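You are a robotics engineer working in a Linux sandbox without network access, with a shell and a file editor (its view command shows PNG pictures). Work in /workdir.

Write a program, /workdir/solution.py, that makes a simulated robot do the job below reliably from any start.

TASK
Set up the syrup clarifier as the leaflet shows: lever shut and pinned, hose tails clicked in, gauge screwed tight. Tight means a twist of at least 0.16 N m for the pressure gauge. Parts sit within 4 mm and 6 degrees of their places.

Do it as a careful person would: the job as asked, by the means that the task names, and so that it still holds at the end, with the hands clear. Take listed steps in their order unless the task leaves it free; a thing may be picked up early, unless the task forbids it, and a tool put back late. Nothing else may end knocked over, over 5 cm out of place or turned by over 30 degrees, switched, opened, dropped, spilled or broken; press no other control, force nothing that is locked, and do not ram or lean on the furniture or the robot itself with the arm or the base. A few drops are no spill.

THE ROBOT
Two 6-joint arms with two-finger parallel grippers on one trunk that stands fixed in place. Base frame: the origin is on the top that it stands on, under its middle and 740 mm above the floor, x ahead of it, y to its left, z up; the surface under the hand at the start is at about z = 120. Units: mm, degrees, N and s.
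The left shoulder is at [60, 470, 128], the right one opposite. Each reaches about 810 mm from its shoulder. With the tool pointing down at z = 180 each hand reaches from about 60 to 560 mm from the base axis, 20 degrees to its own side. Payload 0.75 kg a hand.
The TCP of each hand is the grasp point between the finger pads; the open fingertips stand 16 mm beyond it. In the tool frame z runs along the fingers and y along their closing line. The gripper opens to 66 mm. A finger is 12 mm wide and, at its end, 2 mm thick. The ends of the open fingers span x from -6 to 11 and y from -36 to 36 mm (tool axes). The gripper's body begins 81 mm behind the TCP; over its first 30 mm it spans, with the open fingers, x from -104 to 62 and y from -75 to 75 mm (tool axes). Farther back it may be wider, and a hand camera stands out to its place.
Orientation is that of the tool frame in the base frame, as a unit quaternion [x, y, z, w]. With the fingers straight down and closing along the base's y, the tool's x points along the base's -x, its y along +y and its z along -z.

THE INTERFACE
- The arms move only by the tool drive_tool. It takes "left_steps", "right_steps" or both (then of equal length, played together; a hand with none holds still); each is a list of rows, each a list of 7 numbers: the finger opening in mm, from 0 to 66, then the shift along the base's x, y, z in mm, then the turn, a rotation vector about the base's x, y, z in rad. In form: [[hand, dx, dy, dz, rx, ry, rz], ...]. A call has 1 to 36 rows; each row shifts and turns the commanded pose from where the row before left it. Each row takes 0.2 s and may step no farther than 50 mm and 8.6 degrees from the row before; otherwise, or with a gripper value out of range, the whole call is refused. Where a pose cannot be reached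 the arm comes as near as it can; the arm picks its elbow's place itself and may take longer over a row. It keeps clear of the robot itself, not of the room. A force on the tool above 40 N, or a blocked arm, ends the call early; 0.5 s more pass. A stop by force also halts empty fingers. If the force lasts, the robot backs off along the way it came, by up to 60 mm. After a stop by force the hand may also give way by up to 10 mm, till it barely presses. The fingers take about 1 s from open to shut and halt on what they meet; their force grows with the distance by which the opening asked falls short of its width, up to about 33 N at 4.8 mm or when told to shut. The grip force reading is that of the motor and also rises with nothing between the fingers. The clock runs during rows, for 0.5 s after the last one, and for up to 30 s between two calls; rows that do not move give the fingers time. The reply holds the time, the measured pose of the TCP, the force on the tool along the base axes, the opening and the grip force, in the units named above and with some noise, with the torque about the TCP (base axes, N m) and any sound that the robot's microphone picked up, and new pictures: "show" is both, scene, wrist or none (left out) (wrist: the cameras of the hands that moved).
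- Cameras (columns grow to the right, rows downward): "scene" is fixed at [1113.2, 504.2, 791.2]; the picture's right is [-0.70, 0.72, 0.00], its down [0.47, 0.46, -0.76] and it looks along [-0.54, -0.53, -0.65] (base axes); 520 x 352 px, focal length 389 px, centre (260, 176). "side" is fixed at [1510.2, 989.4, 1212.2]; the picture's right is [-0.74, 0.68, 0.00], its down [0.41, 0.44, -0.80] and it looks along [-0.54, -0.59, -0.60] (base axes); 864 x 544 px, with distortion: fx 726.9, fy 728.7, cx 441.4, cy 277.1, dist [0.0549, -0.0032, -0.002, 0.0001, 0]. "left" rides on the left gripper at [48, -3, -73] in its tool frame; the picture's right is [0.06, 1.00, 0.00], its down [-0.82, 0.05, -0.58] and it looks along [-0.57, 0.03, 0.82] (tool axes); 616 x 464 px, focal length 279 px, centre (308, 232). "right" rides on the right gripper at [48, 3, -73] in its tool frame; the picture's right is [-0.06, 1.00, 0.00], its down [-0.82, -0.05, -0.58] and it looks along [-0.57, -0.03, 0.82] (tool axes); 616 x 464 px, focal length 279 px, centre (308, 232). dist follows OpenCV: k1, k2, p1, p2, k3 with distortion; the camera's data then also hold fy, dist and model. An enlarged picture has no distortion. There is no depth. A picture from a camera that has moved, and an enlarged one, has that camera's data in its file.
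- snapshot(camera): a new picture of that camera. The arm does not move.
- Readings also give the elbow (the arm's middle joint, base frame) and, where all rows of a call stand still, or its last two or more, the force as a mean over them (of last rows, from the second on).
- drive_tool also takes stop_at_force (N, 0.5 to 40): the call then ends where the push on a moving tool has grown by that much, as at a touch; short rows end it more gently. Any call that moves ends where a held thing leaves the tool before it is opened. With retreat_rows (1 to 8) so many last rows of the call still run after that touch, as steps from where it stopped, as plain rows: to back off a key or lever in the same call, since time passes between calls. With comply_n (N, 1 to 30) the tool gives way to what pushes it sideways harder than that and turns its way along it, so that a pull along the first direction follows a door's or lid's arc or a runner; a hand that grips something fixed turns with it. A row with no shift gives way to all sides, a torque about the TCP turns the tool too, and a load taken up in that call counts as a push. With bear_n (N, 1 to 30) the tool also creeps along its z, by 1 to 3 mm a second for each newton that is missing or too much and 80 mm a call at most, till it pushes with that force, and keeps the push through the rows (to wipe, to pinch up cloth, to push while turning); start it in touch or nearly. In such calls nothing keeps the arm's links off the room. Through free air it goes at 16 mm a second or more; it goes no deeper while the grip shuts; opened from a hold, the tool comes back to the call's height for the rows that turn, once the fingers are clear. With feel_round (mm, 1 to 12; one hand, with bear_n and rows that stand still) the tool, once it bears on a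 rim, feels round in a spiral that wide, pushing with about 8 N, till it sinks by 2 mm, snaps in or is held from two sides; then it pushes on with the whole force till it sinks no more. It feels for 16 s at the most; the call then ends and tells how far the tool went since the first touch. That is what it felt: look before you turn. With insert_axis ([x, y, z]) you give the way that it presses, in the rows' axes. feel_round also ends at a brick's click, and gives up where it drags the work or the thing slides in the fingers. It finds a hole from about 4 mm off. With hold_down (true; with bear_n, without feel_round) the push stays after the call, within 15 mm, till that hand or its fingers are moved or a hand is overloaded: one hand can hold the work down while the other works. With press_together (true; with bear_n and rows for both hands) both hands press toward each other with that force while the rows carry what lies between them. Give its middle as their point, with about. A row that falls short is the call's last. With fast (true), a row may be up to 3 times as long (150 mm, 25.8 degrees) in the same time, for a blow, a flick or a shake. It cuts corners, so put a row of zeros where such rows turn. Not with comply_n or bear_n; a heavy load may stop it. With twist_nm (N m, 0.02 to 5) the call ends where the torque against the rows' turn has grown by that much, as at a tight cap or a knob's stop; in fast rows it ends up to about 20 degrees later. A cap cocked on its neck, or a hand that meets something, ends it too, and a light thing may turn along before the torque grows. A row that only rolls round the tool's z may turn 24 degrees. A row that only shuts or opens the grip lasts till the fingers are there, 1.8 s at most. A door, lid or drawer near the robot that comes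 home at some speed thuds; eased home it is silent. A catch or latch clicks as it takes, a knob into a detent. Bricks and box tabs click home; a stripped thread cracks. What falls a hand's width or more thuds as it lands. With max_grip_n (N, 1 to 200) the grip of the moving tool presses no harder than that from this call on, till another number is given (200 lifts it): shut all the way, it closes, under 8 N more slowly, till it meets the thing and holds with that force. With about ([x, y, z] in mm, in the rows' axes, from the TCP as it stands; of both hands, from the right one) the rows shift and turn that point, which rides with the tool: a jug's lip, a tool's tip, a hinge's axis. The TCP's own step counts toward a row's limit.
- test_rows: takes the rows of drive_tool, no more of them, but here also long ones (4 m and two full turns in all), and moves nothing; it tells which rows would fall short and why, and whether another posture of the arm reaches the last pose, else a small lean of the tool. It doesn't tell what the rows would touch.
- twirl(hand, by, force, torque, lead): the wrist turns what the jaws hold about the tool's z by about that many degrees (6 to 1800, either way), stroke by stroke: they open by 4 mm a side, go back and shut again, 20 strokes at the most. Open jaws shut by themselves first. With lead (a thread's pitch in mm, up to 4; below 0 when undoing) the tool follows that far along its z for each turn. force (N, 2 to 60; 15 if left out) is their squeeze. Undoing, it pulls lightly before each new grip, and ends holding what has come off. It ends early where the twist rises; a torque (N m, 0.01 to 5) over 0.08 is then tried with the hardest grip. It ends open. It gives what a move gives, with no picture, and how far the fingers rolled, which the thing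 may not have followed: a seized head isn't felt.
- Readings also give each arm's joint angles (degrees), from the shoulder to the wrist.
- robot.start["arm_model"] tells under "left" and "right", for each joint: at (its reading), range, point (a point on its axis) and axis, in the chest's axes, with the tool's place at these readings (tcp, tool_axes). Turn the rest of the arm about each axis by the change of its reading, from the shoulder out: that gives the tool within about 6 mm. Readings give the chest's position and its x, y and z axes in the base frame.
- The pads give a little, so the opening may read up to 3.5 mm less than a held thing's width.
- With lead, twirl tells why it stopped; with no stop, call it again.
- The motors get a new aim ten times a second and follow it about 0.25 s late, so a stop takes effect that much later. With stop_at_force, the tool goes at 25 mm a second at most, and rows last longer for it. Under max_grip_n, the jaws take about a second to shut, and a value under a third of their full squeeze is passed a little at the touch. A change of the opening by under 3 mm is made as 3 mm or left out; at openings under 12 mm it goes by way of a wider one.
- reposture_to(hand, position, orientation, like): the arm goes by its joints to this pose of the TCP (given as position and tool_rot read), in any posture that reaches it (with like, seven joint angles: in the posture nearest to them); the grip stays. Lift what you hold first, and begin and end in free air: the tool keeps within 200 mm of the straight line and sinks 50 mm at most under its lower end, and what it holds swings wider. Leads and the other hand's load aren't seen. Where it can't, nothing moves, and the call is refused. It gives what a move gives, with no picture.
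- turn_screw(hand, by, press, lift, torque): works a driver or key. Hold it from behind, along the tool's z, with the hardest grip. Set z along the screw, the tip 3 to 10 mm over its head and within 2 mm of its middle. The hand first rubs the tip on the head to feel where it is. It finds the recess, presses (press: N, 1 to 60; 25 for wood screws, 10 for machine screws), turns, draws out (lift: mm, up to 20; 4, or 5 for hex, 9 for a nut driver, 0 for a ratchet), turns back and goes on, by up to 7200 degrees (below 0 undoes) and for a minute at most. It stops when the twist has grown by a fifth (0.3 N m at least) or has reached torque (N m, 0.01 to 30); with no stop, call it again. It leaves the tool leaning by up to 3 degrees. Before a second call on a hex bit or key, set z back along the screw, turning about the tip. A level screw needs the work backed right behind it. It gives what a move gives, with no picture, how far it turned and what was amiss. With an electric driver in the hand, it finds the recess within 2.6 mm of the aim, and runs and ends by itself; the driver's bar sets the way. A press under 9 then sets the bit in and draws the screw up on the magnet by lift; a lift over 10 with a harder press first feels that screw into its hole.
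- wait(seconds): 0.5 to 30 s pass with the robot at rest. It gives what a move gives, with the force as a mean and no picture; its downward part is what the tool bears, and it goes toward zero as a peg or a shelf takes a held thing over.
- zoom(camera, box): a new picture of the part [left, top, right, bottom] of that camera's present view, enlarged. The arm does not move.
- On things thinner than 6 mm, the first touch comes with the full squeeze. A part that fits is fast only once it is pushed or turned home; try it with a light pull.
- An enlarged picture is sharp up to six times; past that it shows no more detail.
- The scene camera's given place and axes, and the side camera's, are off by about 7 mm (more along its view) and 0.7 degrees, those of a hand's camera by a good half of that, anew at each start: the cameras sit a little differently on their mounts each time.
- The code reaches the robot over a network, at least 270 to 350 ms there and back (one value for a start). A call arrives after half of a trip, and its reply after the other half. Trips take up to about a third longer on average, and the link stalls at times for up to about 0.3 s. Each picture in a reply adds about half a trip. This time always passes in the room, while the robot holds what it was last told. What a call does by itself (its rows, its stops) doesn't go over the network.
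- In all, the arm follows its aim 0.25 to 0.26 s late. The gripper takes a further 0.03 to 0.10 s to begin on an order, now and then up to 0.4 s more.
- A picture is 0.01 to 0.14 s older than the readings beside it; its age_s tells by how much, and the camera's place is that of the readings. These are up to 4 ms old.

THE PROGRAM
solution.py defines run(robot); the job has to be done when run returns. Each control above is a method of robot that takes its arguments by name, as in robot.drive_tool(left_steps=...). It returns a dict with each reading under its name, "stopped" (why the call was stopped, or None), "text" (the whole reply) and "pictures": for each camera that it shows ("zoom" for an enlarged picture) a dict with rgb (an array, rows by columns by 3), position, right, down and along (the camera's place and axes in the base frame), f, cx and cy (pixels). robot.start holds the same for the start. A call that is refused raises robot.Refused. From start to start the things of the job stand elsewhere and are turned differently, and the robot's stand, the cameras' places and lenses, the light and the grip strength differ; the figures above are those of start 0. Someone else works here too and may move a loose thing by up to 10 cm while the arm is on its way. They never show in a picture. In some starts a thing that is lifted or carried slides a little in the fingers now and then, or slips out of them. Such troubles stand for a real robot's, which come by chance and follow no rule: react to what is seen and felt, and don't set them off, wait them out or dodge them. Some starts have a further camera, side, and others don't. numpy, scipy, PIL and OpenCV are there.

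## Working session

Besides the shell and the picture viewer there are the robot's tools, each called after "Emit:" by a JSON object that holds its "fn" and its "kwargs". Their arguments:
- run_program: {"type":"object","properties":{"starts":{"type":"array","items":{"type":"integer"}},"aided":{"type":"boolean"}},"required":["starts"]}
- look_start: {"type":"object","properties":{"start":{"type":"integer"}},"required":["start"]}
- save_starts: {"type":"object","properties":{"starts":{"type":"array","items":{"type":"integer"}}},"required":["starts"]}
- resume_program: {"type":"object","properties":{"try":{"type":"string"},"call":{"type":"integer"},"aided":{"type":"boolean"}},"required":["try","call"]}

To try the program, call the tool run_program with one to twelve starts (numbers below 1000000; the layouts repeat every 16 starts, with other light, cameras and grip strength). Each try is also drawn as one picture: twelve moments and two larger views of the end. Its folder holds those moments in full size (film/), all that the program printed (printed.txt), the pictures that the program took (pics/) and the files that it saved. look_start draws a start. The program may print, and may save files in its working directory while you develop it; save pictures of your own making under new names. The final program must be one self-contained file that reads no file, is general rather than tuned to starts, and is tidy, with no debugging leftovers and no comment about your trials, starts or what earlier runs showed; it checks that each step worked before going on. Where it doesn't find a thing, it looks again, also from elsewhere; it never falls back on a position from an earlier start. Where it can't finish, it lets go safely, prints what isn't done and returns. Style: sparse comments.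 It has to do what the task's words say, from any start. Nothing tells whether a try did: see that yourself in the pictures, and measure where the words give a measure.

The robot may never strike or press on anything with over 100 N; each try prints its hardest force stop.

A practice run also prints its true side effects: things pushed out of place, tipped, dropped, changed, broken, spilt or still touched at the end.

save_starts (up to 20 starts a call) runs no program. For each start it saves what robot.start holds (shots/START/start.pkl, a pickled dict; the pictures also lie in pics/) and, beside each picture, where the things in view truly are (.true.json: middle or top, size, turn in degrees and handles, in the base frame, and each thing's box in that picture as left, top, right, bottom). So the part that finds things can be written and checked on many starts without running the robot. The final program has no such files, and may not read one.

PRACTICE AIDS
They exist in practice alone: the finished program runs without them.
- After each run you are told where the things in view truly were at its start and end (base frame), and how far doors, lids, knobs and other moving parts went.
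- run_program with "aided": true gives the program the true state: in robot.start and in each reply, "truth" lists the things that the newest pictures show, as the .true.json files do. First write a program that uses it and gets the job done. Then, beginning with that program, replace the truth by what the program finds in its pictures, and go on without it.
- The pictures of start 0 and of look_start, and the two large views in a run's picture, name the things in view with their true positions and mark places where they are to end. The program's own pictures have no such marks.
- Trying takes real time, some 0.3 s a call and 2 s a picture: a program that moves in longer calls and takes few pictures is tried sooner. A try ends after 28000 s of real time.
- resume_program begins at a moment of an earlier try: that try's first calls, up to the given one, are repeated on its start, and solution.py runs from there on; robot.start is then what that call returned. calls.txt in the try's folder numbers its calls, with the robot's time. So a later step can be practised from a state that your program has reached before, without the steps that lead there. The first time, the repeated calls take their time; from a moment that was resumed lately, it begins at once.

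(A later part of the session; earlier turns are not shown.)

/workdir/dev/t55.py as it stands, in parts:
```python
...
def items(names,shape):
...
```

View /workdir/runs/036_start63/film.png

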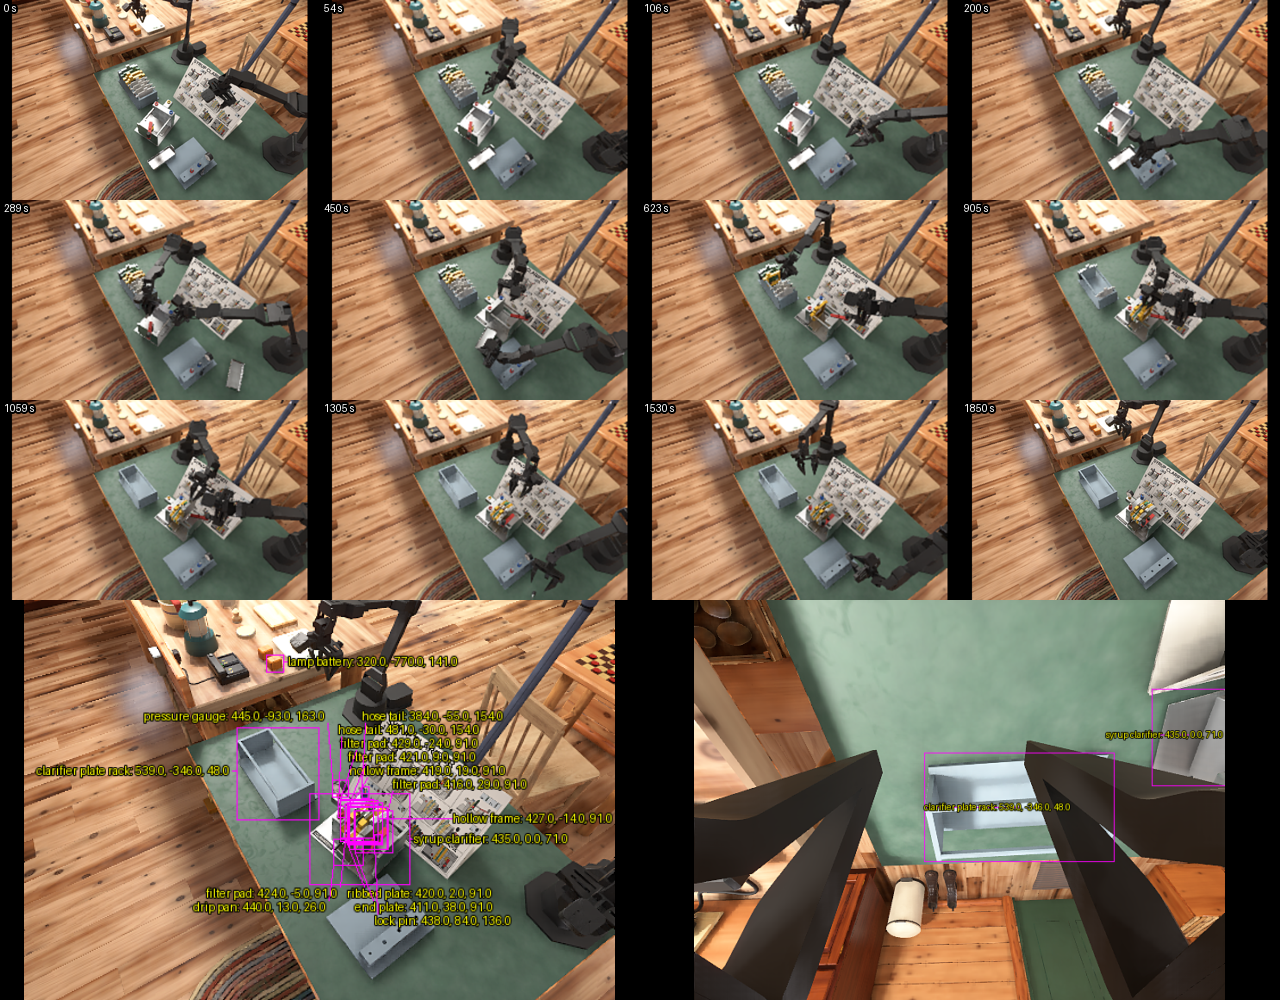

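```bash
cd /workdir; ls runs/036_start63 | grep -v png; cat runs/036_start63/printed.txt; ls runs/036_start63/film runs/036_start63/pics | head -30; for s in 60 61 62 63 64 65 66 67 68 69 73 75; do echo "== $s"; grep -E "^pan at|^seated|^gauge \[|^lever at" runs/036_start$s/trace.txt | cut -c1-110; grep "   turn" runs/036_start$s/trace.txt | tail -1 | cut -c1-130; done
```

```text
calls.txt
ck_0.pkl
ck_1.pkl
ck_10.pkl
ck_2.pkl
ck_3.pkl
ck_4.pkl
ck_5.pkl
ck_6.pkl
ck_7.pkl
ck_8.pkl
ck_9.pkl
film
log.pkl
pics
printed.txt
solution.py
trace.txt
While hanging the plates: the frame 5 has slipped out of the fingers.
While hanging the plates: the fingers missed the frame 5.
While hanging the plates: the end 7 has slipped out of the fingers.
runs/036_start63/film:
00_0s.png
01_54s.png
02_106s.png
03_200s.png
04_289s.png
05_450s.png
06_623s.png
07_905s.png
08_1059s.png
09_1305s.png
10_1530s.png
11_1850s.png

runs/036_start63/pics:
000_left.json
000_left.png
000_right.json
000_right.png
000_scene.json
000_scene.png
000_side.json
000_side.png
004_left.json
004_left.png
008_right.json
008_right.png
009_zoom.json
009_zoom.png
010_zoom.json
== 60
pan at [ -0.68 -54.08   1.69  -0.68  -0.28   0.32]
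pan at [-1.56  1.7  -0.05 -0.35  0.1  -1.2 ]
lever at 29.74 [494.37   3.63 112.96]
lever at 15.07 [492.33   4.48 111.82]
lever at -89.79 [492.74   2.65 110.85]
seated pin [-1.07 -0.42  0.07 -0.23 -0.47 -1.05] []
seated red [-0.62  0.4   1.18  0.19  0.62  0.01] []
seated red [-0.13 -0.43 -0.29 -0.52  0.59  0.01] ['snap']
seated blue [-0.02 -0.04 -0.13  0.17 -0.31  0.15] ['snap']
seated gauge [-0.12 -0.15  3.31  0.04 -0.2  -0.9 ] []
gauge [  -0.14    0.      3.38    0.3     0.17 -163.68] False
gauge [  -0.28   -0.13    2.41   -0.03    0.11 -118.91] False
gauge [   0.27   -0.05    1.48   -0.49    0.81 -121.34] False
gauge [  -0.05   -0.05    0.41   -0.01    0.07 -120.51] False
gauge [  -0.09    0.05    0.2     0.09    0.04 -163.7 ] True
   turn 282.99 284.11 [0.39 0.11 0.79] [-2.7 -3.7  0.3] 40.6 []
== 61
pan at [  0.76 -41.02   2.81  -0.23  -0.95  -0.99]
pan at [ 1.13  0.83 -0.27  0.2   0.3  -0.08]
lever at 29.86 [491.9   60.12 129.23]
lever at 15.8 [491.32  59.9  129.17]
lever at -90.09 [490.94  58.83 128.81]
seated pin [ 0.07  0.72 -0.04  0.08  0.19  0.3 ] []
seated red [ 0.21 -0.23  0.08 -0.3   0.3   0.45] ['snap']
seated blue [-0.21 -0.08 -0.33  0.38  1.95  0.  ] ['snap']
seated gauge [-0.11  0.17  3.27  0.49  0.09  0.68] []
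gauge [-0.37  0.2   3.64 -0.04 -0.47 -9.51] False
gauge [-0.06 -0.    2.38 -0.12  0.11 51.63] False
gauge [ 0.22  0.06  1.83  0.19  0.64 48.65] False
gauge [ 0.33  0.03  0.59  0.4   0.49 49.14] False
gauge [ -0.34   0.45   0.05  -0.07   0.29 -41.92] True
   turn 305.58 308.59 [0.09 0.36 1.43] [10.8  5.5  1.3] 21.4 []
== 62
pan at [  1.46 -54.6    0.89  -0.08  -0.07  -1.69]
pan at [ 0.21  0.19  0.04  0.98  0.01 -0.67]
lever at 29.71 [409.24   0.01 109.13]
lever at 13.91 [409.25   0.42 109.08]
lever at -90.01 [409.73  -1.1  108.25]
seated pin [-0.17 -0.35  0.04  0.33 -0.42 -0.11] []
seated red [ 0.11 -0.15  0.1  -1.17 -0.1  -0.1 ] ['snap']
seated blue [-0.14  0.25 -0.29  0.41 -0.35 -0.16] ['snap', 'pop', 'snap']
seated gauge [ 0.   -0.09  3.36  0.16 -0.2   0.01] []
gauge [   0.1    -0.08    2.61   -0.13   -0.08 -165.25] False
gauge [   0.09   -0.11    2.11    0.37   -0.39 -109.29] False
gauge [   0.06   -0.06    1.67    0.42   -0.5  -108.59] False
gauge [   0.09   -0.1     1.34   -0.37    0.48 -110.09] False
gauge [ -0.11  -0.16   1.21   0.4    0.7  155.3 ] True
   turn 326.52 331.26 [-0.03  0.43  0.96] [9.2 6.4 2.2] 20.1 []
== 63
pan at [  1.16 -54.85   2.38   0.2   -0.78  -1.13]
pan at [-1.08  1.75  1.1   0.56  1.16 -1.82]
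lever at 29.57 [445.58  -8.51 105.32]
lever at 15.1 [442.98  -7.46 103.96]
lever at -90.31 [443.39  -7.36 104.18]
seated pin [-0.75  0.24  0.12  0.22  0.32  0.04] []
seated red [-0.27  0.03  0.28  0.33  0.68 -0.97] ['snap']
seated blue [ 0.16 -0.07 -0.08  0.17 -0.29 -0.43] ['snap']
seated gauge [ 0.39 -0.2   3.37  0.15 -0.82  0.67] []
gauge [-0.11 -0.26  3.83  0.77 -0.11  5.96] False
gauge [-0.19 -0.02  2.26  0.32  0.38 79.59] False
gauge [-0.14 -0.04  1.29  0.31  0.39 80.  ] False
gauge [-0.14 -0.03  0.36  0.37  0.32 79.76] False
gauge [-0.03 -0.26  0.79  0.69 -0.21  6.81] True
   turn 274.76 276.03 [0.4  0.09 0.53] [-2.2 -3.9  0. ] 40.3 []
== 64
pan at [ -1.45 -58.13   1.32  -0.33  -0.25   1.05]
pan at [-2.02 -7.61 -0.17  0.11  0.72 -0.94]
pan at [-1.15  0.66 -0.13 -0.16  0.38 -2.04]
lever at 29.83 [481.67  -2.08 108.58]
lever at 12.99 [481.61  -2.28 108.55]
lever at -90.03 [481.67  -2.26 108.56]
seated pin [-1.77 -0.23 -0.76  0.54  0.26  0.19] []
seated red [ 0.04 -0.3   1.1  -0.46  0.1  -0.25] []
seated red [-0.08 -0.44 -0.23 -0.52  0.68 -0.14] ['snap']
seated blue [ 0.03  0.15 -0.38 -0.48 -0.33 -0.33] ['snap']
seated gauge [ 0.01 -0.19  3.29  0.25 -0.14 -0.06] []
gauge [  -0.12   -0.05    3.64    0.13    0.93 -160.81] False
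gauge [  -0.27    0.18    2.52   -0.36    0.21 -109.66] False
gauge [  -0.27    0.21    1.45   -0.15    0.15 -110.86] False
gauge [  -0.2     0.11    0.34   -0.4     0.46 -110.44] False
gauge [  -0.09    0.02    0.82    0.19    0.9  -160.98] True
   turn 287.06 288.3 [0.4  0.24 0.7 ] [-1.9 -2.7 -5.5] 40.1 []
== 65
pan at [  1.42 -53.14   1.48  -0.05  -0.06   0.52]
pan at [-1.8  -1.66  0.33 -0.77  0.44  0.64]
lever at 29.82 [426.43   9.14 110.04]
lever at 14.25 [422.48  10.79 108.14]
lever at -90.11 [422.39  10.57 108.23]
seated pin [ 0.2   0.52  0.15  0.43 -0.01  0.08] []
seated red [-0.06 -0.11  0.94  0.07  0.68 -0.06] ['snap']
seated blue [ 0.   -0.1  -0.2  -0.27  0.42  0.36] ['snap']
seated gauge [-0.05 -0.02  3.24 -0.83  0.24  0.15] []
gauge [ 0.17 -0.19  3.08  0.84  0.27 16.97] False
gauge [-0.05 -0.07  2.62  0.47  0.13 69.64] False
gauge [-0.06 -0.08  1.49  0.61  0.17 69.45] False
gauge [ 0.02 -0.07  0.24  0.48  0.29 69.77] False
gauge [ 0.28 -0.19  0.43  0.38  0.46 18.17] True
   turn 285.77 287.19 [0.41 0.22 0.43] [-2.3 -4.5 -1.8] 38.9 []
== 66
pan at [  0.24 -55.86   3.45   0.09  -0.53  -0.03]
pan at [-1.7   1.39  0.02 -0.35 -0.07 -0.89]
lever at 30.18 [446.92   5.38 109.33]
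lever at 16.85 [446.66   5.5  109.31]
lever at -89.66 [447.03   5.13 109.33]
seated pin [-0.74 -1.01  0.19 -0.36  0.41 -0.93] []
seated red [ 0.64 -0.39  0.26 -0.12 -2.91 -1.83] ['snap']
seated blue [ 0.07 -0.02 -0.22  0.45 -0.41 -0.4 ] ['snap']
seated gauge [ 0.5   0.02  3.43 -0.26 -0.63 -0.08] []
gauge [-0.18 -0.29  3.43  0.66 -0.22  1.68] False
gauge [-0.03 -0.02  3.42  0.62  0.47 70.13] False
gauge [-0.08  0.03  2.67  0.48  0.34 68.67] False
gauge [-0.03 -0.01  1.4   0.43  0.29 68.7 ] False
gauge [ -0.06  -0.27   1.74  -0.02  -0.4  -15.34] True
   turn 253.2 254.72 [ 0.52 -0.05  0.77] [ 1.4 -2.  -5.7] 39.4 []
== 67
pan at [ -0.55 -54.44   1.76   0.71  -0.13  -0.57]
pan at [-1.16 -7.93  0.56  0.09  0.85 -2.58]
pan at [-0.85  0.64  0.51 -0.34  0.48 -1.62]
lever at 29.63 [500.33 -43.57 117.75]
lever at 14.25 [499.88 -43.6  117.66]
lever at -90.05 [502.82 -44.37 116.5 ]
seated pin [ 0.32 -0.37 -0.13 -0.45 -0.18  0.13] []
seated red [ 0.06  0.03 -0.01 -0.35  0.39  0.63] ['snap']
seated blue [ 0.   -0.12 -0.03 -0.21  0.14 -0.08] ['snap']
seated gauge [-0.12 -0.1   3.26  0.25 -0.61  0.74] []
gauge [ 0.48  0.09  2.67 -0.46  0.49 32.6 ] False
gauge [ 0.2   0.23  2.03 -0.64 -0.1  90.96] False
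gauge [ 0.26  0.23  1.05  0.59  1.09 90.57] False
gauge [ 0.22  0.14  0.21  0.52  1.07 90.65] False
gauge [ 0.37  0.13 -0.18 -0.43  0.47 31.86] True
   turn 300.66 303.94 [ 0.02 -0.05  0.45] [-2.7 -3.6 -1.8] 39.3 []
== 68
pan at [  3.3  -55.7    2.02  -0.16  -0.43   1.1 ]
pan at [-1.06 -8.04 -0.24 -0.05  0.43 -1.71]
pan at [-0.83  0.88 -0.33 -0.23  0.16 -2.11]
lever at 30.04 [480.76 -16.09 109.33]
lever at 19.06 [479.4  -15.69 108.93]
lever at -89.98 [480.85 -17.22 107.96]
seated pin [ 0.69  0.63  0.12 -0.54 -0.1  -0.84] []
seated red [-0.63  1.07  0.55 -0.37 -0.16 -0.8 ] ['snap']
seated blue [-0.   -0.16 -0.09 -0.45  0.4  -0.24] ['snap']
seated gauge [-0.01  0.11  3.34  0.31  0.15  0.44] []
gauge [ 0.05  0.07  3.43  0.41  0.21 21.03] False
gauge [-0.05  0.04  2.73  0.43  0.36 69.78] False
gauge [-0.11  0.    1.84  0.29  0.13 69.32] False
gauge [-0.29  0.02  0.85  0.08 -0.04 69.53] False
gauge [ 0.39 -0.46  0.7   0.42  0.45  5.97] True
   turn 272.03 273.93 [0.48 0.11 0.8 ] [ 1.8 -1.6  0.1] 40.0 []
== 69
pan at [  0.76 -53.97   1.    -0.14  -0.53  -0.4 ]
pan at [-1.66  1.7  -0.1   0.24 -0.44 -0.17]
lever at 29.82 [428.8    6.76 108.02]
lever at 12.72 [428.18   6.6  107.66]
lever at -90.13 [429.22   6.02 107.11]
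seated pin [ 0.94  0.4  -0.08  0.13 -1.02  0.44] []
seated red [-0.02  0.01  0.2   0.18 -0.2   0.63] ['snap']
seated blue [ 0.37  0.02  1.09 -0.18 -0.37  0.38] []
seated blue [-0.09 -0.08  0.04  0.33 -0.05 -0.1 ] ['snap']
seated gauge [ 0.09  0.06  3.31 -0.17 -0.11  0.9 ] []
gauge [-0.01  0.13  3.61  0.53  0.19 18.49] False
gauge [-0.3  -0.    2.23  0.25  0.2  79.77] False
gauge [-0.22 -0.03  1.49  0.31  0.28 79.86] False
gauge [-0.2  -0.05  0.36  0.32  0.29 79.16] False
gauge [ 0.03  0.04  0.5   0.64  0.26 16.44] True
   turn 284.66 285.79 [0.51 0.28 0.59] [ 1.6  0.1 -4.7] 39.1 []
== 73
pan at [  1.3  -55.11   2.43   0.35  -0.5    0.84]
pan at [-1.35  0.39  0.54 -0.22  0.95 -1.05]
lever at 30.07 [478.3    8.07 109.62]
lever at 16.23 [475.58   9.04 108.39]
lever at -89.84 [475.67   8.78 108.39]
seated pin [ 1.15  0.51 -0.02 -0.22 -0.03  0.48] []
seated red [ 0.02 -0.06  0.05 -1.04 -0.03 -0.72] ['snap']
seated blue [ 0.02  0.08 -0.08 -0.12  0.38 -0.58] ['snap']
seated gauge [ 0.17  0.12  3.47 -0.03 -0.24  0.02] []
gauge [-0.   -0.11  3.01  0.45  0.01  3.49] False
gauge [-0.03  0.12  2.96  0.4   0.37 69.88] False
gauge [-0.01  0.08  2.11  0.48  0.42 68.78] False
gauge [ 0.24  0.08  1.72  0.18 -0.13 68.57] False
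gauge [ 0.04 -0.33  0.51  0.5   0.09  2.81] True
   turn 269.57 270.61 [0.33 0.05 0.66] [-6.8 -9.3 -0.3] 40.5 []
== 75
pan at [  1.84 -53.3    3.04   2.05  -0.49  -1.68]
pan at [-1.58  1.64 -0.24 -0.17 -0.01 -0.94]
lever at 29.97 [493.21   9.5  115.9 ]
lever at 13.12 [492.56   9.72 115.7 ]
lever at -90.03 [492.87   9.32 115.46]
seated pin [-0.36 -0.52 -0.28 -0.51 -1.13 -0.95] []
seated red [ 0.03  0.19  0.24 -0.79 -0.1  -0.38] ['snap']
seated blue [-0.34  0.15 -0.41 -1.07  0.33 -0.16] ['snap']
seated gauge [ 0.01  0.05  3.44 -0.32  0.18 -0.14] []
gauge [ 0.16  0.11  3.02  0.26  0.25 15.2 ] False
gauge [-0.3   0.05  2.89  0.02  0.18 59.47] False
gauge [-0.31  0.05  1.85  0.03  0.09 59.29] False
gauge [-0.2   0.05  0.85 -0.03 -0.03 58.85] False
gauge [ 0.08  0.08  0.46  0.19  0.24 15.09] True
   turn 283.85 285.13 [0.36 0.14 0.75] [ 5.7  3.4 -5.2] 40.1 []
```

```bash
cd /workdir/dev; cat > ends.py <<'E'
import numpy as np
D={60:"489 1 110;465 27;470 18;471 8;474 1;478 -5;482 -14;483 -24;461 36;493 14",
61:"492 54 126;464 74;469 65;474 56;478 50;483 45;490 38;494 28;456 80;492 69",
62:"408 2 109;386 30;390 19;392 10;393 3;397 -4;401 -13;403 -23;382 38;411 17",
63:"435 0 104;416 29;419 19;421 9;420 2;424 -5;427 -14;429 -24;411 38;440 13",
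64:"477 0 108;456 27;460 18;461 8;462 1;466 -5;470 -14;471 -25;451 37;483 14",
65:"422 8 107;400 36;404 26;405 15;407 9;410 2;414 -7;416 -17;396 44;427 20",
66:"437 5 108;414 32;418 22;420 12;422 5;424 -1;427 -11;431 -20;410 41;442 18",
67:"437 -41 70;436 -6;434 -15;430 -25;426 -31;424 -38;420 -47;418 -57;439 4;449 -31",
68:"469 -14 107;446 14;450 3;452 -7;454 -13;457 -20;459 -30;462 -39;444 23;475 0",
69:"431 11 107;410 39;413 29;414 18;416 12;420 6;423 -4;424 -14;405 47;435 23",
73:"474 14 108;450 41;455 31;458 21;459 14;464 9;465 -1;468 -11;447 50;479 27",
75:"491 13 115;467 39;470 28;475 19;478 13;481 7;485 -3;490 -11;460 46;494 27"}
for s,t in D.items():
    p=[np.array(x.split(),float) for x in t.split(';')]; a=np.radians(p[0][2]); R=np.array([[np.cos(a),np.sin(a)],[-np.sin(a),np.cos(a)]])
    L=np.array([R@(q-p[0][:2])+(24,-12.5) for q in p[1:]])
    print(s,'x',L[:8,0].round(),'y',L[:8,1].round(1),'pan',L[8].round(1))
E
python3 ends.py; cd ..; grep "   turn" runs/036_start61/trace.txt | tail -14 | cut -c1-120;  grep "   turn" runs/036_start62/trace.txt | tail -8 | cut -c1-120; grep "   turn" runs/036_start68/trace.txt | tail -12 | cut -c1-120; grep -n -A45 "plan blue" runs/036_start62/trace.txt | grep -v -E "observe|seat (l|r)" | cut -c1-140
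```

```text
60 x [57. 46. 37. 29. 22. 12.  3. 66.] y [ 1.2 -0.5  2.   1.6 -0.1 -0.8  1.7  1.8] pan [ 34.8 -20.7]
61 x [57. 46. 36. 29. 22. 12.  2. 66.] y [-1.6 -0.4  0.9  1.2  0.1 -1.5  1.2  1.3] pan [ 36.1 -21.3]
62 x [58. 46. 37. 30. 22. 12.  2. 67.] y [-0.8 -1.   0.   1.4 -0.1 -1.   0.4  0.4] pan [ 37.2 -20.2]
63 x [57. 46. 36. 30. 22. 12.  2. 67.] y [-1.1 -1.6 -1.1  1.6 -0.6 -1.4 -0.9  1.6] pan [ 35.4 -20.5]
64 x [56. 46. 37. 30. 23. 13.  2. 67.] y [-0.9 -1.9  0.2  1.5 -0.5 -1.5  0.9  0.8] pan [ 35.5 -22.5]
65 x [57. 46. 36. 29. 22. 12.  2. 66.] y [ 0.4 -0.5  1.7  1.6  0.7 -0.5  0.5  1.8] pan [ 34.  -20.8]
66 x [57. 46. 36. 29. 22. 12.  2. 67.] y [1.  0.3 1.5 1.8 1.7 2.  0.9 2.1] pan [ 34.8 -21.3]
67 x [57. 47. 37. 30. 22. 13.  2. 67.] y [ 0.4 -0.8 -0.4  1.3  0.7  1.4 -0.1  1. ] pan [ 37.5 -20.4]
68 x [58. 46. 36. 29. 22. 12.  2. 67.] y [1.3 0.7 1.7 1.6 0.7 1.7 1.5 0.6] pan [ 35.6 -22.3]
69 x [57. 46. 36. 29. 22. 12.  2. 66.] y [-0.6 -0.5  1.7  1.6 -0.5 -0.5  1.5  1.8] pan [ 34.3 -19.8]
73 x [57. 46. 36. 29. 22. 13.  2. 67.] y [ 2.   0.3  0.6  1.8 -1.4  0.7  0.9  2.1] pan [ 34.8 -21.3]
75 x [58. 46. 36. 29. 23. 12.  3. 67.] y [-1.7  0.2 -0.5 -0.7 -0.9 -0.3 -1.5  1.6] pan [ 35.4 -21.1]
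   turn 274.14 274.28 [-0.12  0.22 -0.02] [10.4  8.9 -1.4] 40.6 []
   turn 259.14 259.69 [0.07 0.04 0.1 ] [0.8 0.5 0.6] 40.6 []
   turn 244.14 244.98 [0.12 0.12 0.26] [ 1.5 -2.1 -0.5] 40.6 []
   turn 242.64 243.36 [ 0.16 -0.11  0.28] [-1.8 -4.  -0.6] 40.6 []
   turn 241.14 241.91 [ 0.14 -0.1   0.27] [-2.4 -4.7 -0.2] 40.6 []
   turn 239.64 240.3 [ 0.15 -0.12  0.34] [-2.2 -4.   0. ] 40.6 []
   turn 238.14 238.49 [0.25 0.1  0.34] [-2.6 -5.8  0.6] 40.6 []
   turn 236.64 237.45 [ 0.21 -0.15  0.35] [-3.6 -5.4  0.3] 40.6 []
   turn 235.14 235.58 [0.29 0.06 0.41] [-4.  -5.7  0.1] 40.6 []
   turn 233.64 234.39 [0.29 0.03 0.4 ] [-3.4 -6.2 -0.1] 40.6 []
   turn 232.14 232.68 [ 0.17 -0.13  0.42] [-2.8 -7.   0.7] 40.6 []
   turn 230.64 231.22 [0.18 0.08 0.41] [ 0.4 -1.  -0.8] 40.6 []
   turn 230.0 230.49 [ 0.17 -0.2   0.4 ] [-4.2 -6.8  0.9] 40.6 []
   turn 305.58 308.59 [0.09 0.36 1.43] [10.8  5.5  1.3] 21.4 []
   turn 250.0 250.05 [0.28 0.01 0.1 ] [-2.5 -3.5 -2.2] 19.0 []
   turn 324.91 324.69 [0.02 0.11 0.05] [ 5.4  5.8 -0.4] 39.8 []
   turn 309.91 309.94 [0.05 0.13 0.06] [6.1 4.8 1. ] 39.8 []
   turn 294.91 295.36 [-0.13  0.16  0.06] [6.5 6.8 0.9] 39.8 []
   turn 279.91 280.57 [ 0.1  -0.12  0.02] [-1.5 -1.2  0.4] 39.8 []
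   turn 264.91 265.8 [ 0.28 -0.12  0.18] [-2.1 -3.9 -0.3] 39.8 []
   turn 250.0 251.22 [0.3  0.01 0.36] [-0.7 -3.7 -0.2] 39.8 []
   turn 326.52 331.26 [-0.03  0.43  0.96] [9.2 6.4 2.2] 20.1 []
   turn 279.3 279.37 [ 0.09 -0.1   0.05] [-2.  -3.3  0.3] 18.9 []
   turn 264.3 264.18 [ 0.08 -0.12  0.07] [-2.2 -2.6  0.6] 18.9 []
   turn 250.0 250.24 [ 0.11 -0.28  0.06] [-3.3 -4.  -0.2] 18.9 []
   turn 324.53 324.38 [-0.17  0.22  0.11] [11.6  7.2  0.2] 40.0 []
   turn 309.53 309.46 [0.07 0.02 0.05] [13.8 10.5  0.3] 40.0 []
   turn 294.53 294.95 [-0.08  0.22  0.15] [9.6 7.7 1.2] 40.0 []
   turn 279.53 280.28 [ 0.34 -0.03  0.32] [ 1.8 -0.2 -0.2] 40.0 []
   turn 278.03 278.74 [0.16 0.17 0.31] [ 0.9 -0.6  0.2] 40.0 []
   turn 276.53 277.29 [0.2  0.18 0.32] [ 0.5 -1.5 -0.1] 40.0 []
   turn 275.03 275.78 [ 0.37 -0.1   0.38] [ 0.6 -1.  -0.6] 40.0 []
   turn 273.53 274.69 [ 0.21 -0.12  0.35] [ 1.9 -1.   0.5] 40.0 []
   turn 272.03 273.93 [0.48 0.11 0.8 ] [ 1.8 -1.6  0.1] 40.0 []
498:plan blue 0.15 tilts 40.0 40.0 grip [-5.03  0.   21.94] [ 0.64  0.   -0.77] to [361.39 -59.08 141.8 ]
499:plan blue 0.15 tilts 40.0 40.0 grip [-5.03  0.   21.94] [ 0.64  0.   -0.77] to [361.39 -59.08 141.8 ]
500-   travel right False [ 0.75 -0.68  0.12]
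501-   travel left False [ 2.15 -1.29  3.16]
503-refit blue 0.91 [-0.21 -0.   -0.01 -0.03 -0.11  0.  ]
504-take blue 17.3 19 [ 0.52 -0.65 -0.21  0.05  0.17 -0.3 ]
505-   travel left False [ 0.19 -2.48  3.57]
509-refit blue 0.71 [ 0.07 -1.36  0.01 -0.09  0.22 -0.21]
510-  tip [ 1.42 -3.41  9.46] 0.56
513-refit blue 0.75 [-0.26  0.17  0.19 -0.14  0.5   0.21]
514-  tip [ 0.78 -0.19  5.44] 0.58
515-     feel 0 [0.61 0.64 2.29] [-0.39  0.1 ] 3.94 [ 4.  -7.7  0. ]
516-     feel 0 [0.51 0.45 0.79] [-0.7  -0.22] 2.44 [ 4.7 -6.9  0.5]
517-     feel 0 [-0.01  0.52 -0.21] [-0.95 -0.44] 0.94 [ 4.4 -5.3  0.9]
518-     feel 0 [ 0.76  0.61 -1.34] [-0.95 -0.7 ] -0.56 [ 3.  -5.5  0.1]
519-     feel 0 [ 0.45  0.69 -2.05] [-1.33 -1.01] -2.06 [ 3.7 -6.2  0.3]
520-     feel 0 [-0.16 -0.02 -4.65] [-1.55 -1.35] -4.56 [ 3.4 -4.8  0.9]
521-     feel 0 [ 0.18  0.24 -5.96] [-1.48 -1.34] -7.06 [ 1.5 -2.2  1.3]
524-refit blue 0.72 [-0.   -0.5   0.09 -0.08 -0.19  0.03]
525-  in [ 0.02  0.08 -6.02] 0.28
526-  push 6 [ 0.33 -0.11  0.56  0.02 -0.16 -0.27] [ 0.6 -0.7 12.1] []
527-  push 11 [-0.1   0.05 -0.37  0.17  0.21 -0.15] [-1.9  1.2 13.6] []
528-  push 16 [-0.81 -0.17 -2.22  0.18  0.5  -0.19] [ 2.8 -3.8 20.7] []
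529-   call 638 SAYS heard: snap
530-  push 20 [-1.08 -0.16 -3.55  0.16  0.62 -0.3 ] [ 1.9 -2.9 23.8] ['snap']
531-   call 639 SAYS heard: pop
532-   call 640 SAYS heard: snap
535-refit blue 0.75 [-0.47  1.78  1.84  0.18 -0.38 -0.23]
536-seated blue [-0.14  0.25 -0.29  0.41 -0.35 -0.16] ['snap', 'pop', 'snap']
537-DONE 8 clicking the blue tail in 643 1286.4
538-CHECKPOINT 8 call 643 t 1286.4
539-   travel right False [ 0.72 -0.27 -0.21]
540-plan gauge 0.58 tilts 50.0 50.0 grip [-3.11  0.   37.38] [ 0.77  0.   -0.64] to [426.11 -92.65 139.  ]
541-plan gauge 0.58 tilts 50.0 50.0 grip [-3.11  0.   37.38] [ 0.77  0.   -0.64] to [426.11 -92.65 139.  ]
542-   travel right False [0.44 0.07 1.4 ]
543-   travel left False [ 1.09 -0.06  0.62]
```

```bash
cd /workdir; for s in 60 61 62 63 64 65 66 67 68 69 73 75; do echo "== $s"; grep -E "^seek|^find|^DONE [0-3]|^take (pan|pin)|^press off" runs/036_start$s/trace.txt | cut -c1-75 | sed 's/  */ /g' | tr '\n' '|' ; echo; done
```

```text
== 60
find press [500. 4. 76.]|find rack [ 534. -298. 96.]|find tray [514. 400. 88.]|DONE 0 finding the press, the rack and the tray 45 142.5|seek pan 0.63 [516.05 302.21 31.71] 87.12 1.64|seek pin 0.86 [597.41 238.56 21.87] 0.04 0.55|take pan 2.3 2 [-0.12 -0.11 1.44 0.05 0.15 0.18]|DONE 1 clearing the table 82 230.2|press off [496. 2. 115.] [ 33.31 20.38 -39.07]|press off [496. 2. 115.] [-2.87 2.75 -2.35]|DONE 2 bringing the press within reach 101 281.6|seek pan 0.64 [378.04 548.37 20.56] 147.28 0.78|take pan 2.3 2.6 [ 0.13 0.27 0.53 -0.04 -0.06 0.27]|DONE 3 sliding the drip pan in 153 391.4|seek pin 0.78 [597.3 238.15 20.86] 13.89 0.49|take pin 14.5 16.2 [-0.54 1.44 0.19 -0.36 -0.14 0.29]|find rack [ 544. -298. 92.]|DONE 10 screwing the gauge tight 867 1728.1|
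== 61
find press [520. 18. 92.]|find rack [ 510. -262. 88.]|find tray [512. 380. 96.]|DONE 0 finding the press, the rack and the tray 46 149.4|seek pan 0.71 [599.62 238.02 29.36] -95.51 10.74|seek pin 0.57 [639.8 347.58 8.42] 100.45 89.58|take pan 2.2 2 [ 0.88 -1.41 2.19 0.47 -0.01 -0.12]|DONE 1 clearing the table 88 252.2|press off [493. 59. 130.] [ 43.46 -4.05 -36.74]|press off [493. 59. 130.] [-2.23 1.35 -0.82]|DONE 2 bringing the press within reach 107 304.2|seek pan 0.62 [359.89 519.64 21.38] 145.06 0.88|take pan 2.2 2.6 [ 0.46 0.46 0.6 -0.22 -0.16 0.15]|DONE 3 sliding the drip pan in 149 394.6|seek pin 0.67 [640.15 347.46 8.04] -125.77 90.18|seek pin 0.64 [648.75 344.05 8.2 ] 80.99 89.69|take pin 14.4 16.2 [ 0.24 0.83 0.1 -0.11 -0.06 0.15]|seek pin 0.66 [516.53 576.44 8.23] -175.5 89.77|take pin 14.4 16.2 [ 1.6 -1.76 -0.58 -0.12 0.14 0.13]|DONE 10 screwing the gauge tight 891 1757.0|
== 62
find press [440. -52. 104.]|find rack [ 492. -338. 88.]|find tray [504. 354. 84.]|DONE 0 finding the press, the rack and the tray 49 165.5|seek pan 0.68 [507.82 248.63 32.15] 85.36 0.51|seek pin 0.81 [452.48 197.56 21.46] 134.77 0.76|take pan 2.0 2 [ 1.28 0.56 0.87 -0.25 -0.02 -0.15]|DONE 1 clearing the table 86 249.5|seek pin 0.8 [452.47 197.05 20.91] 164.9 0.93|take pin 14.3 16.2 [ 0.13 -0.6 0.48 -0.03 -0.04 -0.1 ]|press off [409. 5. 109.] [ 53.96 -43.09 -6.32]|press off [409. 5. 109.] [-1.65 -4.3 -0.06]|DONE 2 bringing the press within reach 127 350.2|seek pan 0.66 [377.67 495.7 20.68] 138.14 0.94|take pan 2.0 2.6 [-1.27 1.71 -0.21 -0.15 0.11 0.58]|DONE 3 sliding the drip pan in 169 450.2|seek pin 0.65 [542.64 527.4 7.91] -118.26 89.32|take pin 14.6 16.2 [ 2.56 -0.08 0.97 0.02 -0.03 -0.65]|DONE 10 screwing the gauge tight 833 1640.6|
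== 63
find press [530. -52. 24.]|find rack [ 542. -358. 92.]|find tray [524. 286. 96.]|DONE 0 finding the press, the rack and the tray 45 150.2|seek pan 0.7 [652.67 141.65 31.56] -85.64 17.8|seek pin 0.0 [652.37 172.29 18.46] 12.73 98.84|seek pin 0.0 [652.37 172.29 18.46] 12.73 98.84|seek pin 0.0 [608.81 111.97 7.01] 13.46 90.66|seek pin 0.78 [513.83 314.91 18.57] 23.33 88.3|take pan 2.3 2 [-1.05 1.35 0.62 -0.3 -0.16 0.33]|DONE 1 clearing the table 88 268.5|press off [445. -10. 106.] [117.24 -41.56 -82.77]|press off [445. -10. 106.] [101.16 -37.55 -75.78]|press off [445. -10. 106.] [ 45.65 -19.47 -37.39]|press off [445. -10. 106.] [-0.94 1.65 -1.06]|DONE 2 bringing the press within reach 140 400.2|seek pan 0.66 [376.19 415.24 21.7 ] 125.13 0.75|take pan 2.3 2.6 [ 0.57 -2.26 0.64 0.43 -0.06 -0.05]|DONE 3 sliding the drip pan in 185 499.4|seek pin 0.76 [513.88 315.84 19.95] 43.39 88.12|take pin 14.4 16.2 [-1.78 -0.39 -0.17 -0.06 0.12 0.07]|seek pin 0.77 [537.15 430. 7.61] -130.13 89.64|take pin 14.4 16.2 [ 1.02 0.8 0.08 -0.05 0.23 -0.01]|DONE 10 screwing the gauge tight 935 1846.8|
== 64
find press [538. -34. 88.]|find rack [ 570. -310. 92.]|find tray [574. 332. 76.]|DONE 0 finding the press, the rack and the tray 45 150.8|seek pan 0.68 [503.96 215.05 32.05] 44.18 0.88|seek pin 0.77 [627.55 358.51 18.87] -156.37 88.69|take pan 2.2 2 [-1.48 -0.72 -0.24 0.13 -0.33 0.75]|DONE 1 clearing the table 84 243.7|press off [478. -1. 112.] [ 64.21 0.54 -22.37]|press off [478. -1. 112.] [ 2.33 -0.61 -3.47]|DONE 2 bringing the press within reach 102 287.6|seek pan 0.0 [469.4 518.05 21.24] 140.38 1.59|seek pan 0.66 [387.94 565.27 21.21] 143.95 1.04|take pan 2.2 2.6 [-0.55 1.19 -0.08 -0.43 -0.15 0.19]|DONE 3 sliding the drip pan in 173 441.1|seek pin 0.75 [627.48 358.87 18.6 ] 172.26 89.35|seek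 pin 0.79 [627.3 361.42 18.41] 161.8 88.84|take pin 14.6 16.2 [ 0.49 -3.42 -0.99 -0.25 0.19 -0.16]|DONE 10 screwing the gauge tight 908 1792.0|
== 65
find press [562. 22. 168.]|find rack [ 534. -284. 88.]|find tray [564. 342. 92.]|DONE 0 finding the press, the rack and the tray 48 164.1|seek pan 0.65 [535.29 245.03 32.24] -78.62 0.44|seek pin 0.75 [677.72 359.43 11.88] 170.28 102.25|take pan 2.2 2 [ 1.34 -0.84 -0.05 0.45 -0.08 -0.32]|DONE 1 clearing the table 88 259.6|press off [421. 11. 112.] [114.48 39.09 55.91]|press off [421. 11. 112.] [21.19 19.71 12.65]|press off [421. 11. 112.] [ 3.97 -1.72 -1.97]|DONE 2 bringing the press within reach 125 354.4|seek pan 0.55 [444.68 490.61 20.27] 137.63 0.77|take pan 2.2 2.6 [ 0.93 -0.08 0.29 0.05 0.42 0.22]|DONE 3 sliding the drip pan in 169 445.4|seek pin 0.75 [677.23 359.77 11.73] 164.34 102.55|take pin 14.4 16.2 [-0.48 0.11 0.36 0.15 -0.08 0.44]|seek pin 0.74 [520.34 543.69 6.81] 102.53 90.46|take pin 14.4 16.2 [-0.12 -1. -0.88 0.23 -0.21 -0.03]|DONE 10 screwing the gauge tight 857 1689.5|
== 66
find press [476. 44. -20.]|find rack [ 484. -292. 100.]|find tray [486. 332. 84.]|DONE 0 finding the press, the rack and the tray 50 176.0|seek pan 0.59 [471.15 249.94 31.17] -82.08 1.33|seek pin 0.67 [600.81 286.35 13.94] 163.37 110.98|take pan 2.2 2 [ 1.06 -0.13 -0.13 -0.11 -0.01 0.15]|DONE 1 clearing the table 90 271.8|press off [448. 5. 109.] [ 57.9 27.88 -128.13]|press off [448. 5. 109.] [ 27.76 29.97 -84.49]|press off [448. 5. 109.] [ 5.97 10.34 -21.76]|press off [448. 5. 109.] [-4.16 2.32 -0.11]|DONE 2 bringing the press within reach 145 412.0|seek pan 0.53 [357.33 485.17 25.8 ] 137.79 8.51|take pan 2.2 2.6 [-0.4 -0.89 0.72 0.04 0.25 -0.02]|DONE 3 sliding the drip pan in 192 517.3|seek pin 0.69 [600.44 285.24 13.67] 161.13 111.57|take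 pin 14.6 16.2 [-0.79 1.14 0.32 0.3 -0.06 -0.16]|seek pin 0.67 [553.98 424.93 7.25] 150.7 89.26|take pin 14.6 16.2 [ 1.26 2.46 0.54 -0.08 0.29 -0.07]|DONE 10 screwing the gauge tight 915 1779.8|
== 67
find press [ 510. -132. 84.]|find rack [ 544. -402. 88.]|find tray [538. 248. 84.]|DONE 0 finding the press, the rack and the tray 46 142.9|seek pan 0.65 [651.76 107.54 31.16] 69.02 7.72|seek pin 0.7 [526.65 140.06 19.17] -103.08 90.23|take pan 2.1 2 [-0.23 0.72 -0.13 -0.2 -0.18 0.23]|DONE 1 clearing the table 83 228.0|seek pin 0.77 [527.28 139.4 17.72] -76.66 90.18|take pin 14.4 16.2 [ 0.36 0.25 0.91 0.33 0.07 -0.31]|press off [496. -46. 121.] [ 44.72 -56.12 -35.75]|press off [496. -46. 121.] [ 12.45 -17.85 -11.94]|press off [496. -46. 121.] [ 7.41 -8.47 -6.14]|press off [496. -46. 121.] [ 3.3 2.94 -3.25]|DONE 2 bringing the press within reach 156 409.4|seek pan 0.58 [453.73 401.73 21.52] 125.71 0.85|take pan 2.3 2.6 [-0.51 -0.62 0.06 0.09 -0.25 0.27]|DONE 3 sliding the drip pan in 208 524.3|seek pin 0.74 [616.56 431.07 7.28] 32.31 90.55|take pin 14.4 16.2 [ 0.99 0.61 0.04 -0.18 0.31 -0.01]|press off [439. -40. 70.] [62.87 -4.58 46.19]|press off [439. -40. 70.] [-1.3 -1.09 -0.01]|DONE 10 screwing the gauge tight 889 1721.7|
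== 68
find press [478. -96. 96.]|find rack [ 528. -368. 96.]|find tray [542. 284. 88.]|DONE 0 finding the press, the rack and the tray 47 161.2|seek pan 0.58 [513.19 159.16 31.26] -122.98 1.07|seek pin 0.82 [645.74 342.06 21.83] -0.28 0.25|take pan 2.2 2 [ 0.87 -0.15 0.34 0.04 -0.33 0.02]|DONE 1 clearing the table 85 246.5|press off [475. -7. 112.] [ 46.52 -49.71 -17.81]|press off [475. -7. 112.] [ 3.4 -10.32 -2.92]|DONE 2 bringing the press within reach 103 289.1|seek pan 0.62 [416.63 388.36 21.08] 121.48 0.46|take pan 2.2 2.6 [-0.65 -0.75 -0.44 -0.09 -0.12 -0.48]|DONE 3 sliding the drip pan in 157 395.6|seek pin 0.77 [647.3 343.76 21.77] 164.25 0.45|take pin 14.4 16.2 [ 0.6 -0.44 0.34 -0.01 -0.05 0. ]|DONE 10 screwing the gauge tight 805 1535.2|
== 69
find press [458. -14. 88.]|find rack [ 498. -294. 88.]|find tray [454. 384. 88.]|DONE 0 finding the press, the rack and the tray 48 167.8|seek pan 0.64 [561.03 222.95 30.18] 71.46 8.44|seek pin 0.65 [387.6 264.59 18.45] 133.0 89.87|take pan 2.1 2 [-1.56 -0.96 0.82 0.33 -0.24 -0.01]|DONE 1 clearing the table 88 261.6|press off [427. 5. 109.] [ 37.32 -7.93 -20.77]|press off [427. 5. 109.] [ 1.35 1.23 -1.11]|DONE 2 bringing the press within reach 106 311.4|seek pan 0.66 [550.84 508.73 18.99] -130.53 0.46|take pan 2.2 2.6 [ 0.19 -1.16 -0.51 -0.21 -0.27 -0.29]|DONE 3 sliding the drip pan in 153 418.6|seek pin 0.67 [388.31 264.89 18.39] -125.25 92.84|take pin 14.6 16.2 [ 0.09 0.35 0.91 -0.2 -0.03 -0.25]|DONE 10 screwing the gauge tight 940 1856.2|
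== 73
find press [504. -10. -4.]|find rack [ 530. -294. 92.]|find tray [526. 342. 92.]|DONE 0 finding the press, the rack and the tray 47 155.5|seek pan 0.73 [503.04 194.69 31.87] -122.94 0.25|seek pin 0.78 [649.46 305.52 21.54] 118.95 0.37|take pan 2.0 2 [-0.98 -0.09 0.39 0.09 -0.03 -0.29]|DONE 1 clearing the table 86 243.0|press off [481. 5. 112.] [ 53.79 -30.52 -115.43]|press off [481. 5. 112.] [ 10.15 2.94 -28.08]|press off [481. 5. 112.] [-0.53 2.25 -4.58]|press off [481. 5. 112.] [-3.83 4.65 -2.5 ]|DONE 2 bringing the press within reach 140 381.9|seek pan 0.74 [391.35 481.19 21.95] 137.69 0.96|take pan 2.0 2.6 [ 0.12 0.59 0.01 -0.11 0.01 0.04]|DONE 3 sliding the drip pan in 181 473.9|seek pin 0.82 [649.45 305.47 21.42] 133.86 0.48|take pin 14.6 16.2 [-0.91 -0.8 0.21 -0.12 -0.36 0.2 ]|DONE 10 screwing the gauge tight 840 1666.3|
== 75
find press [ 552. -18. -172.]|find rack [ 540. -298. 84.]|find tray [566. 342. 84.]|DONE 0 finding the press, the rack and the tray 47 170.9|seek pan 0.67 [608.33 170.64 30.05] 90.33 13.64|seek pin 0.77 [447.05 338.97 21.22] -0.32 0.6|take pan 2.2 2 [-0.68 -1.44 -0.22 0.15 -0.11 0.35]|DONE 1 clearing the table 83 260.7|press off [493. 14. 115.] [ 26.68 -34.81 -287.66]|press off [493. 14. 115.] [10.05 -3.16 6.97]|press off [493. 14. 115.] [-0.55 -3.04 0.7 ]|DONE 2 bringing the press within reach 120 361.3|seek pan 0.69 [426.54 484. 21.52] 137.23 0.6|take pan 2.2 2.6 [ 0.45 2.29 0.51 0.09 -0.28 0.16]|DONE 3 sliding the drip pan in 162 451.7|seek pin 0.83 [447.8 338.47 20.79] 44.83 0.44|take pin 14.5 16.2 [-0.21 2.78 1.74 -0.21 0.22 -0.27]|DONE 10 screwing the gauge tight 850 1725.2|
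```

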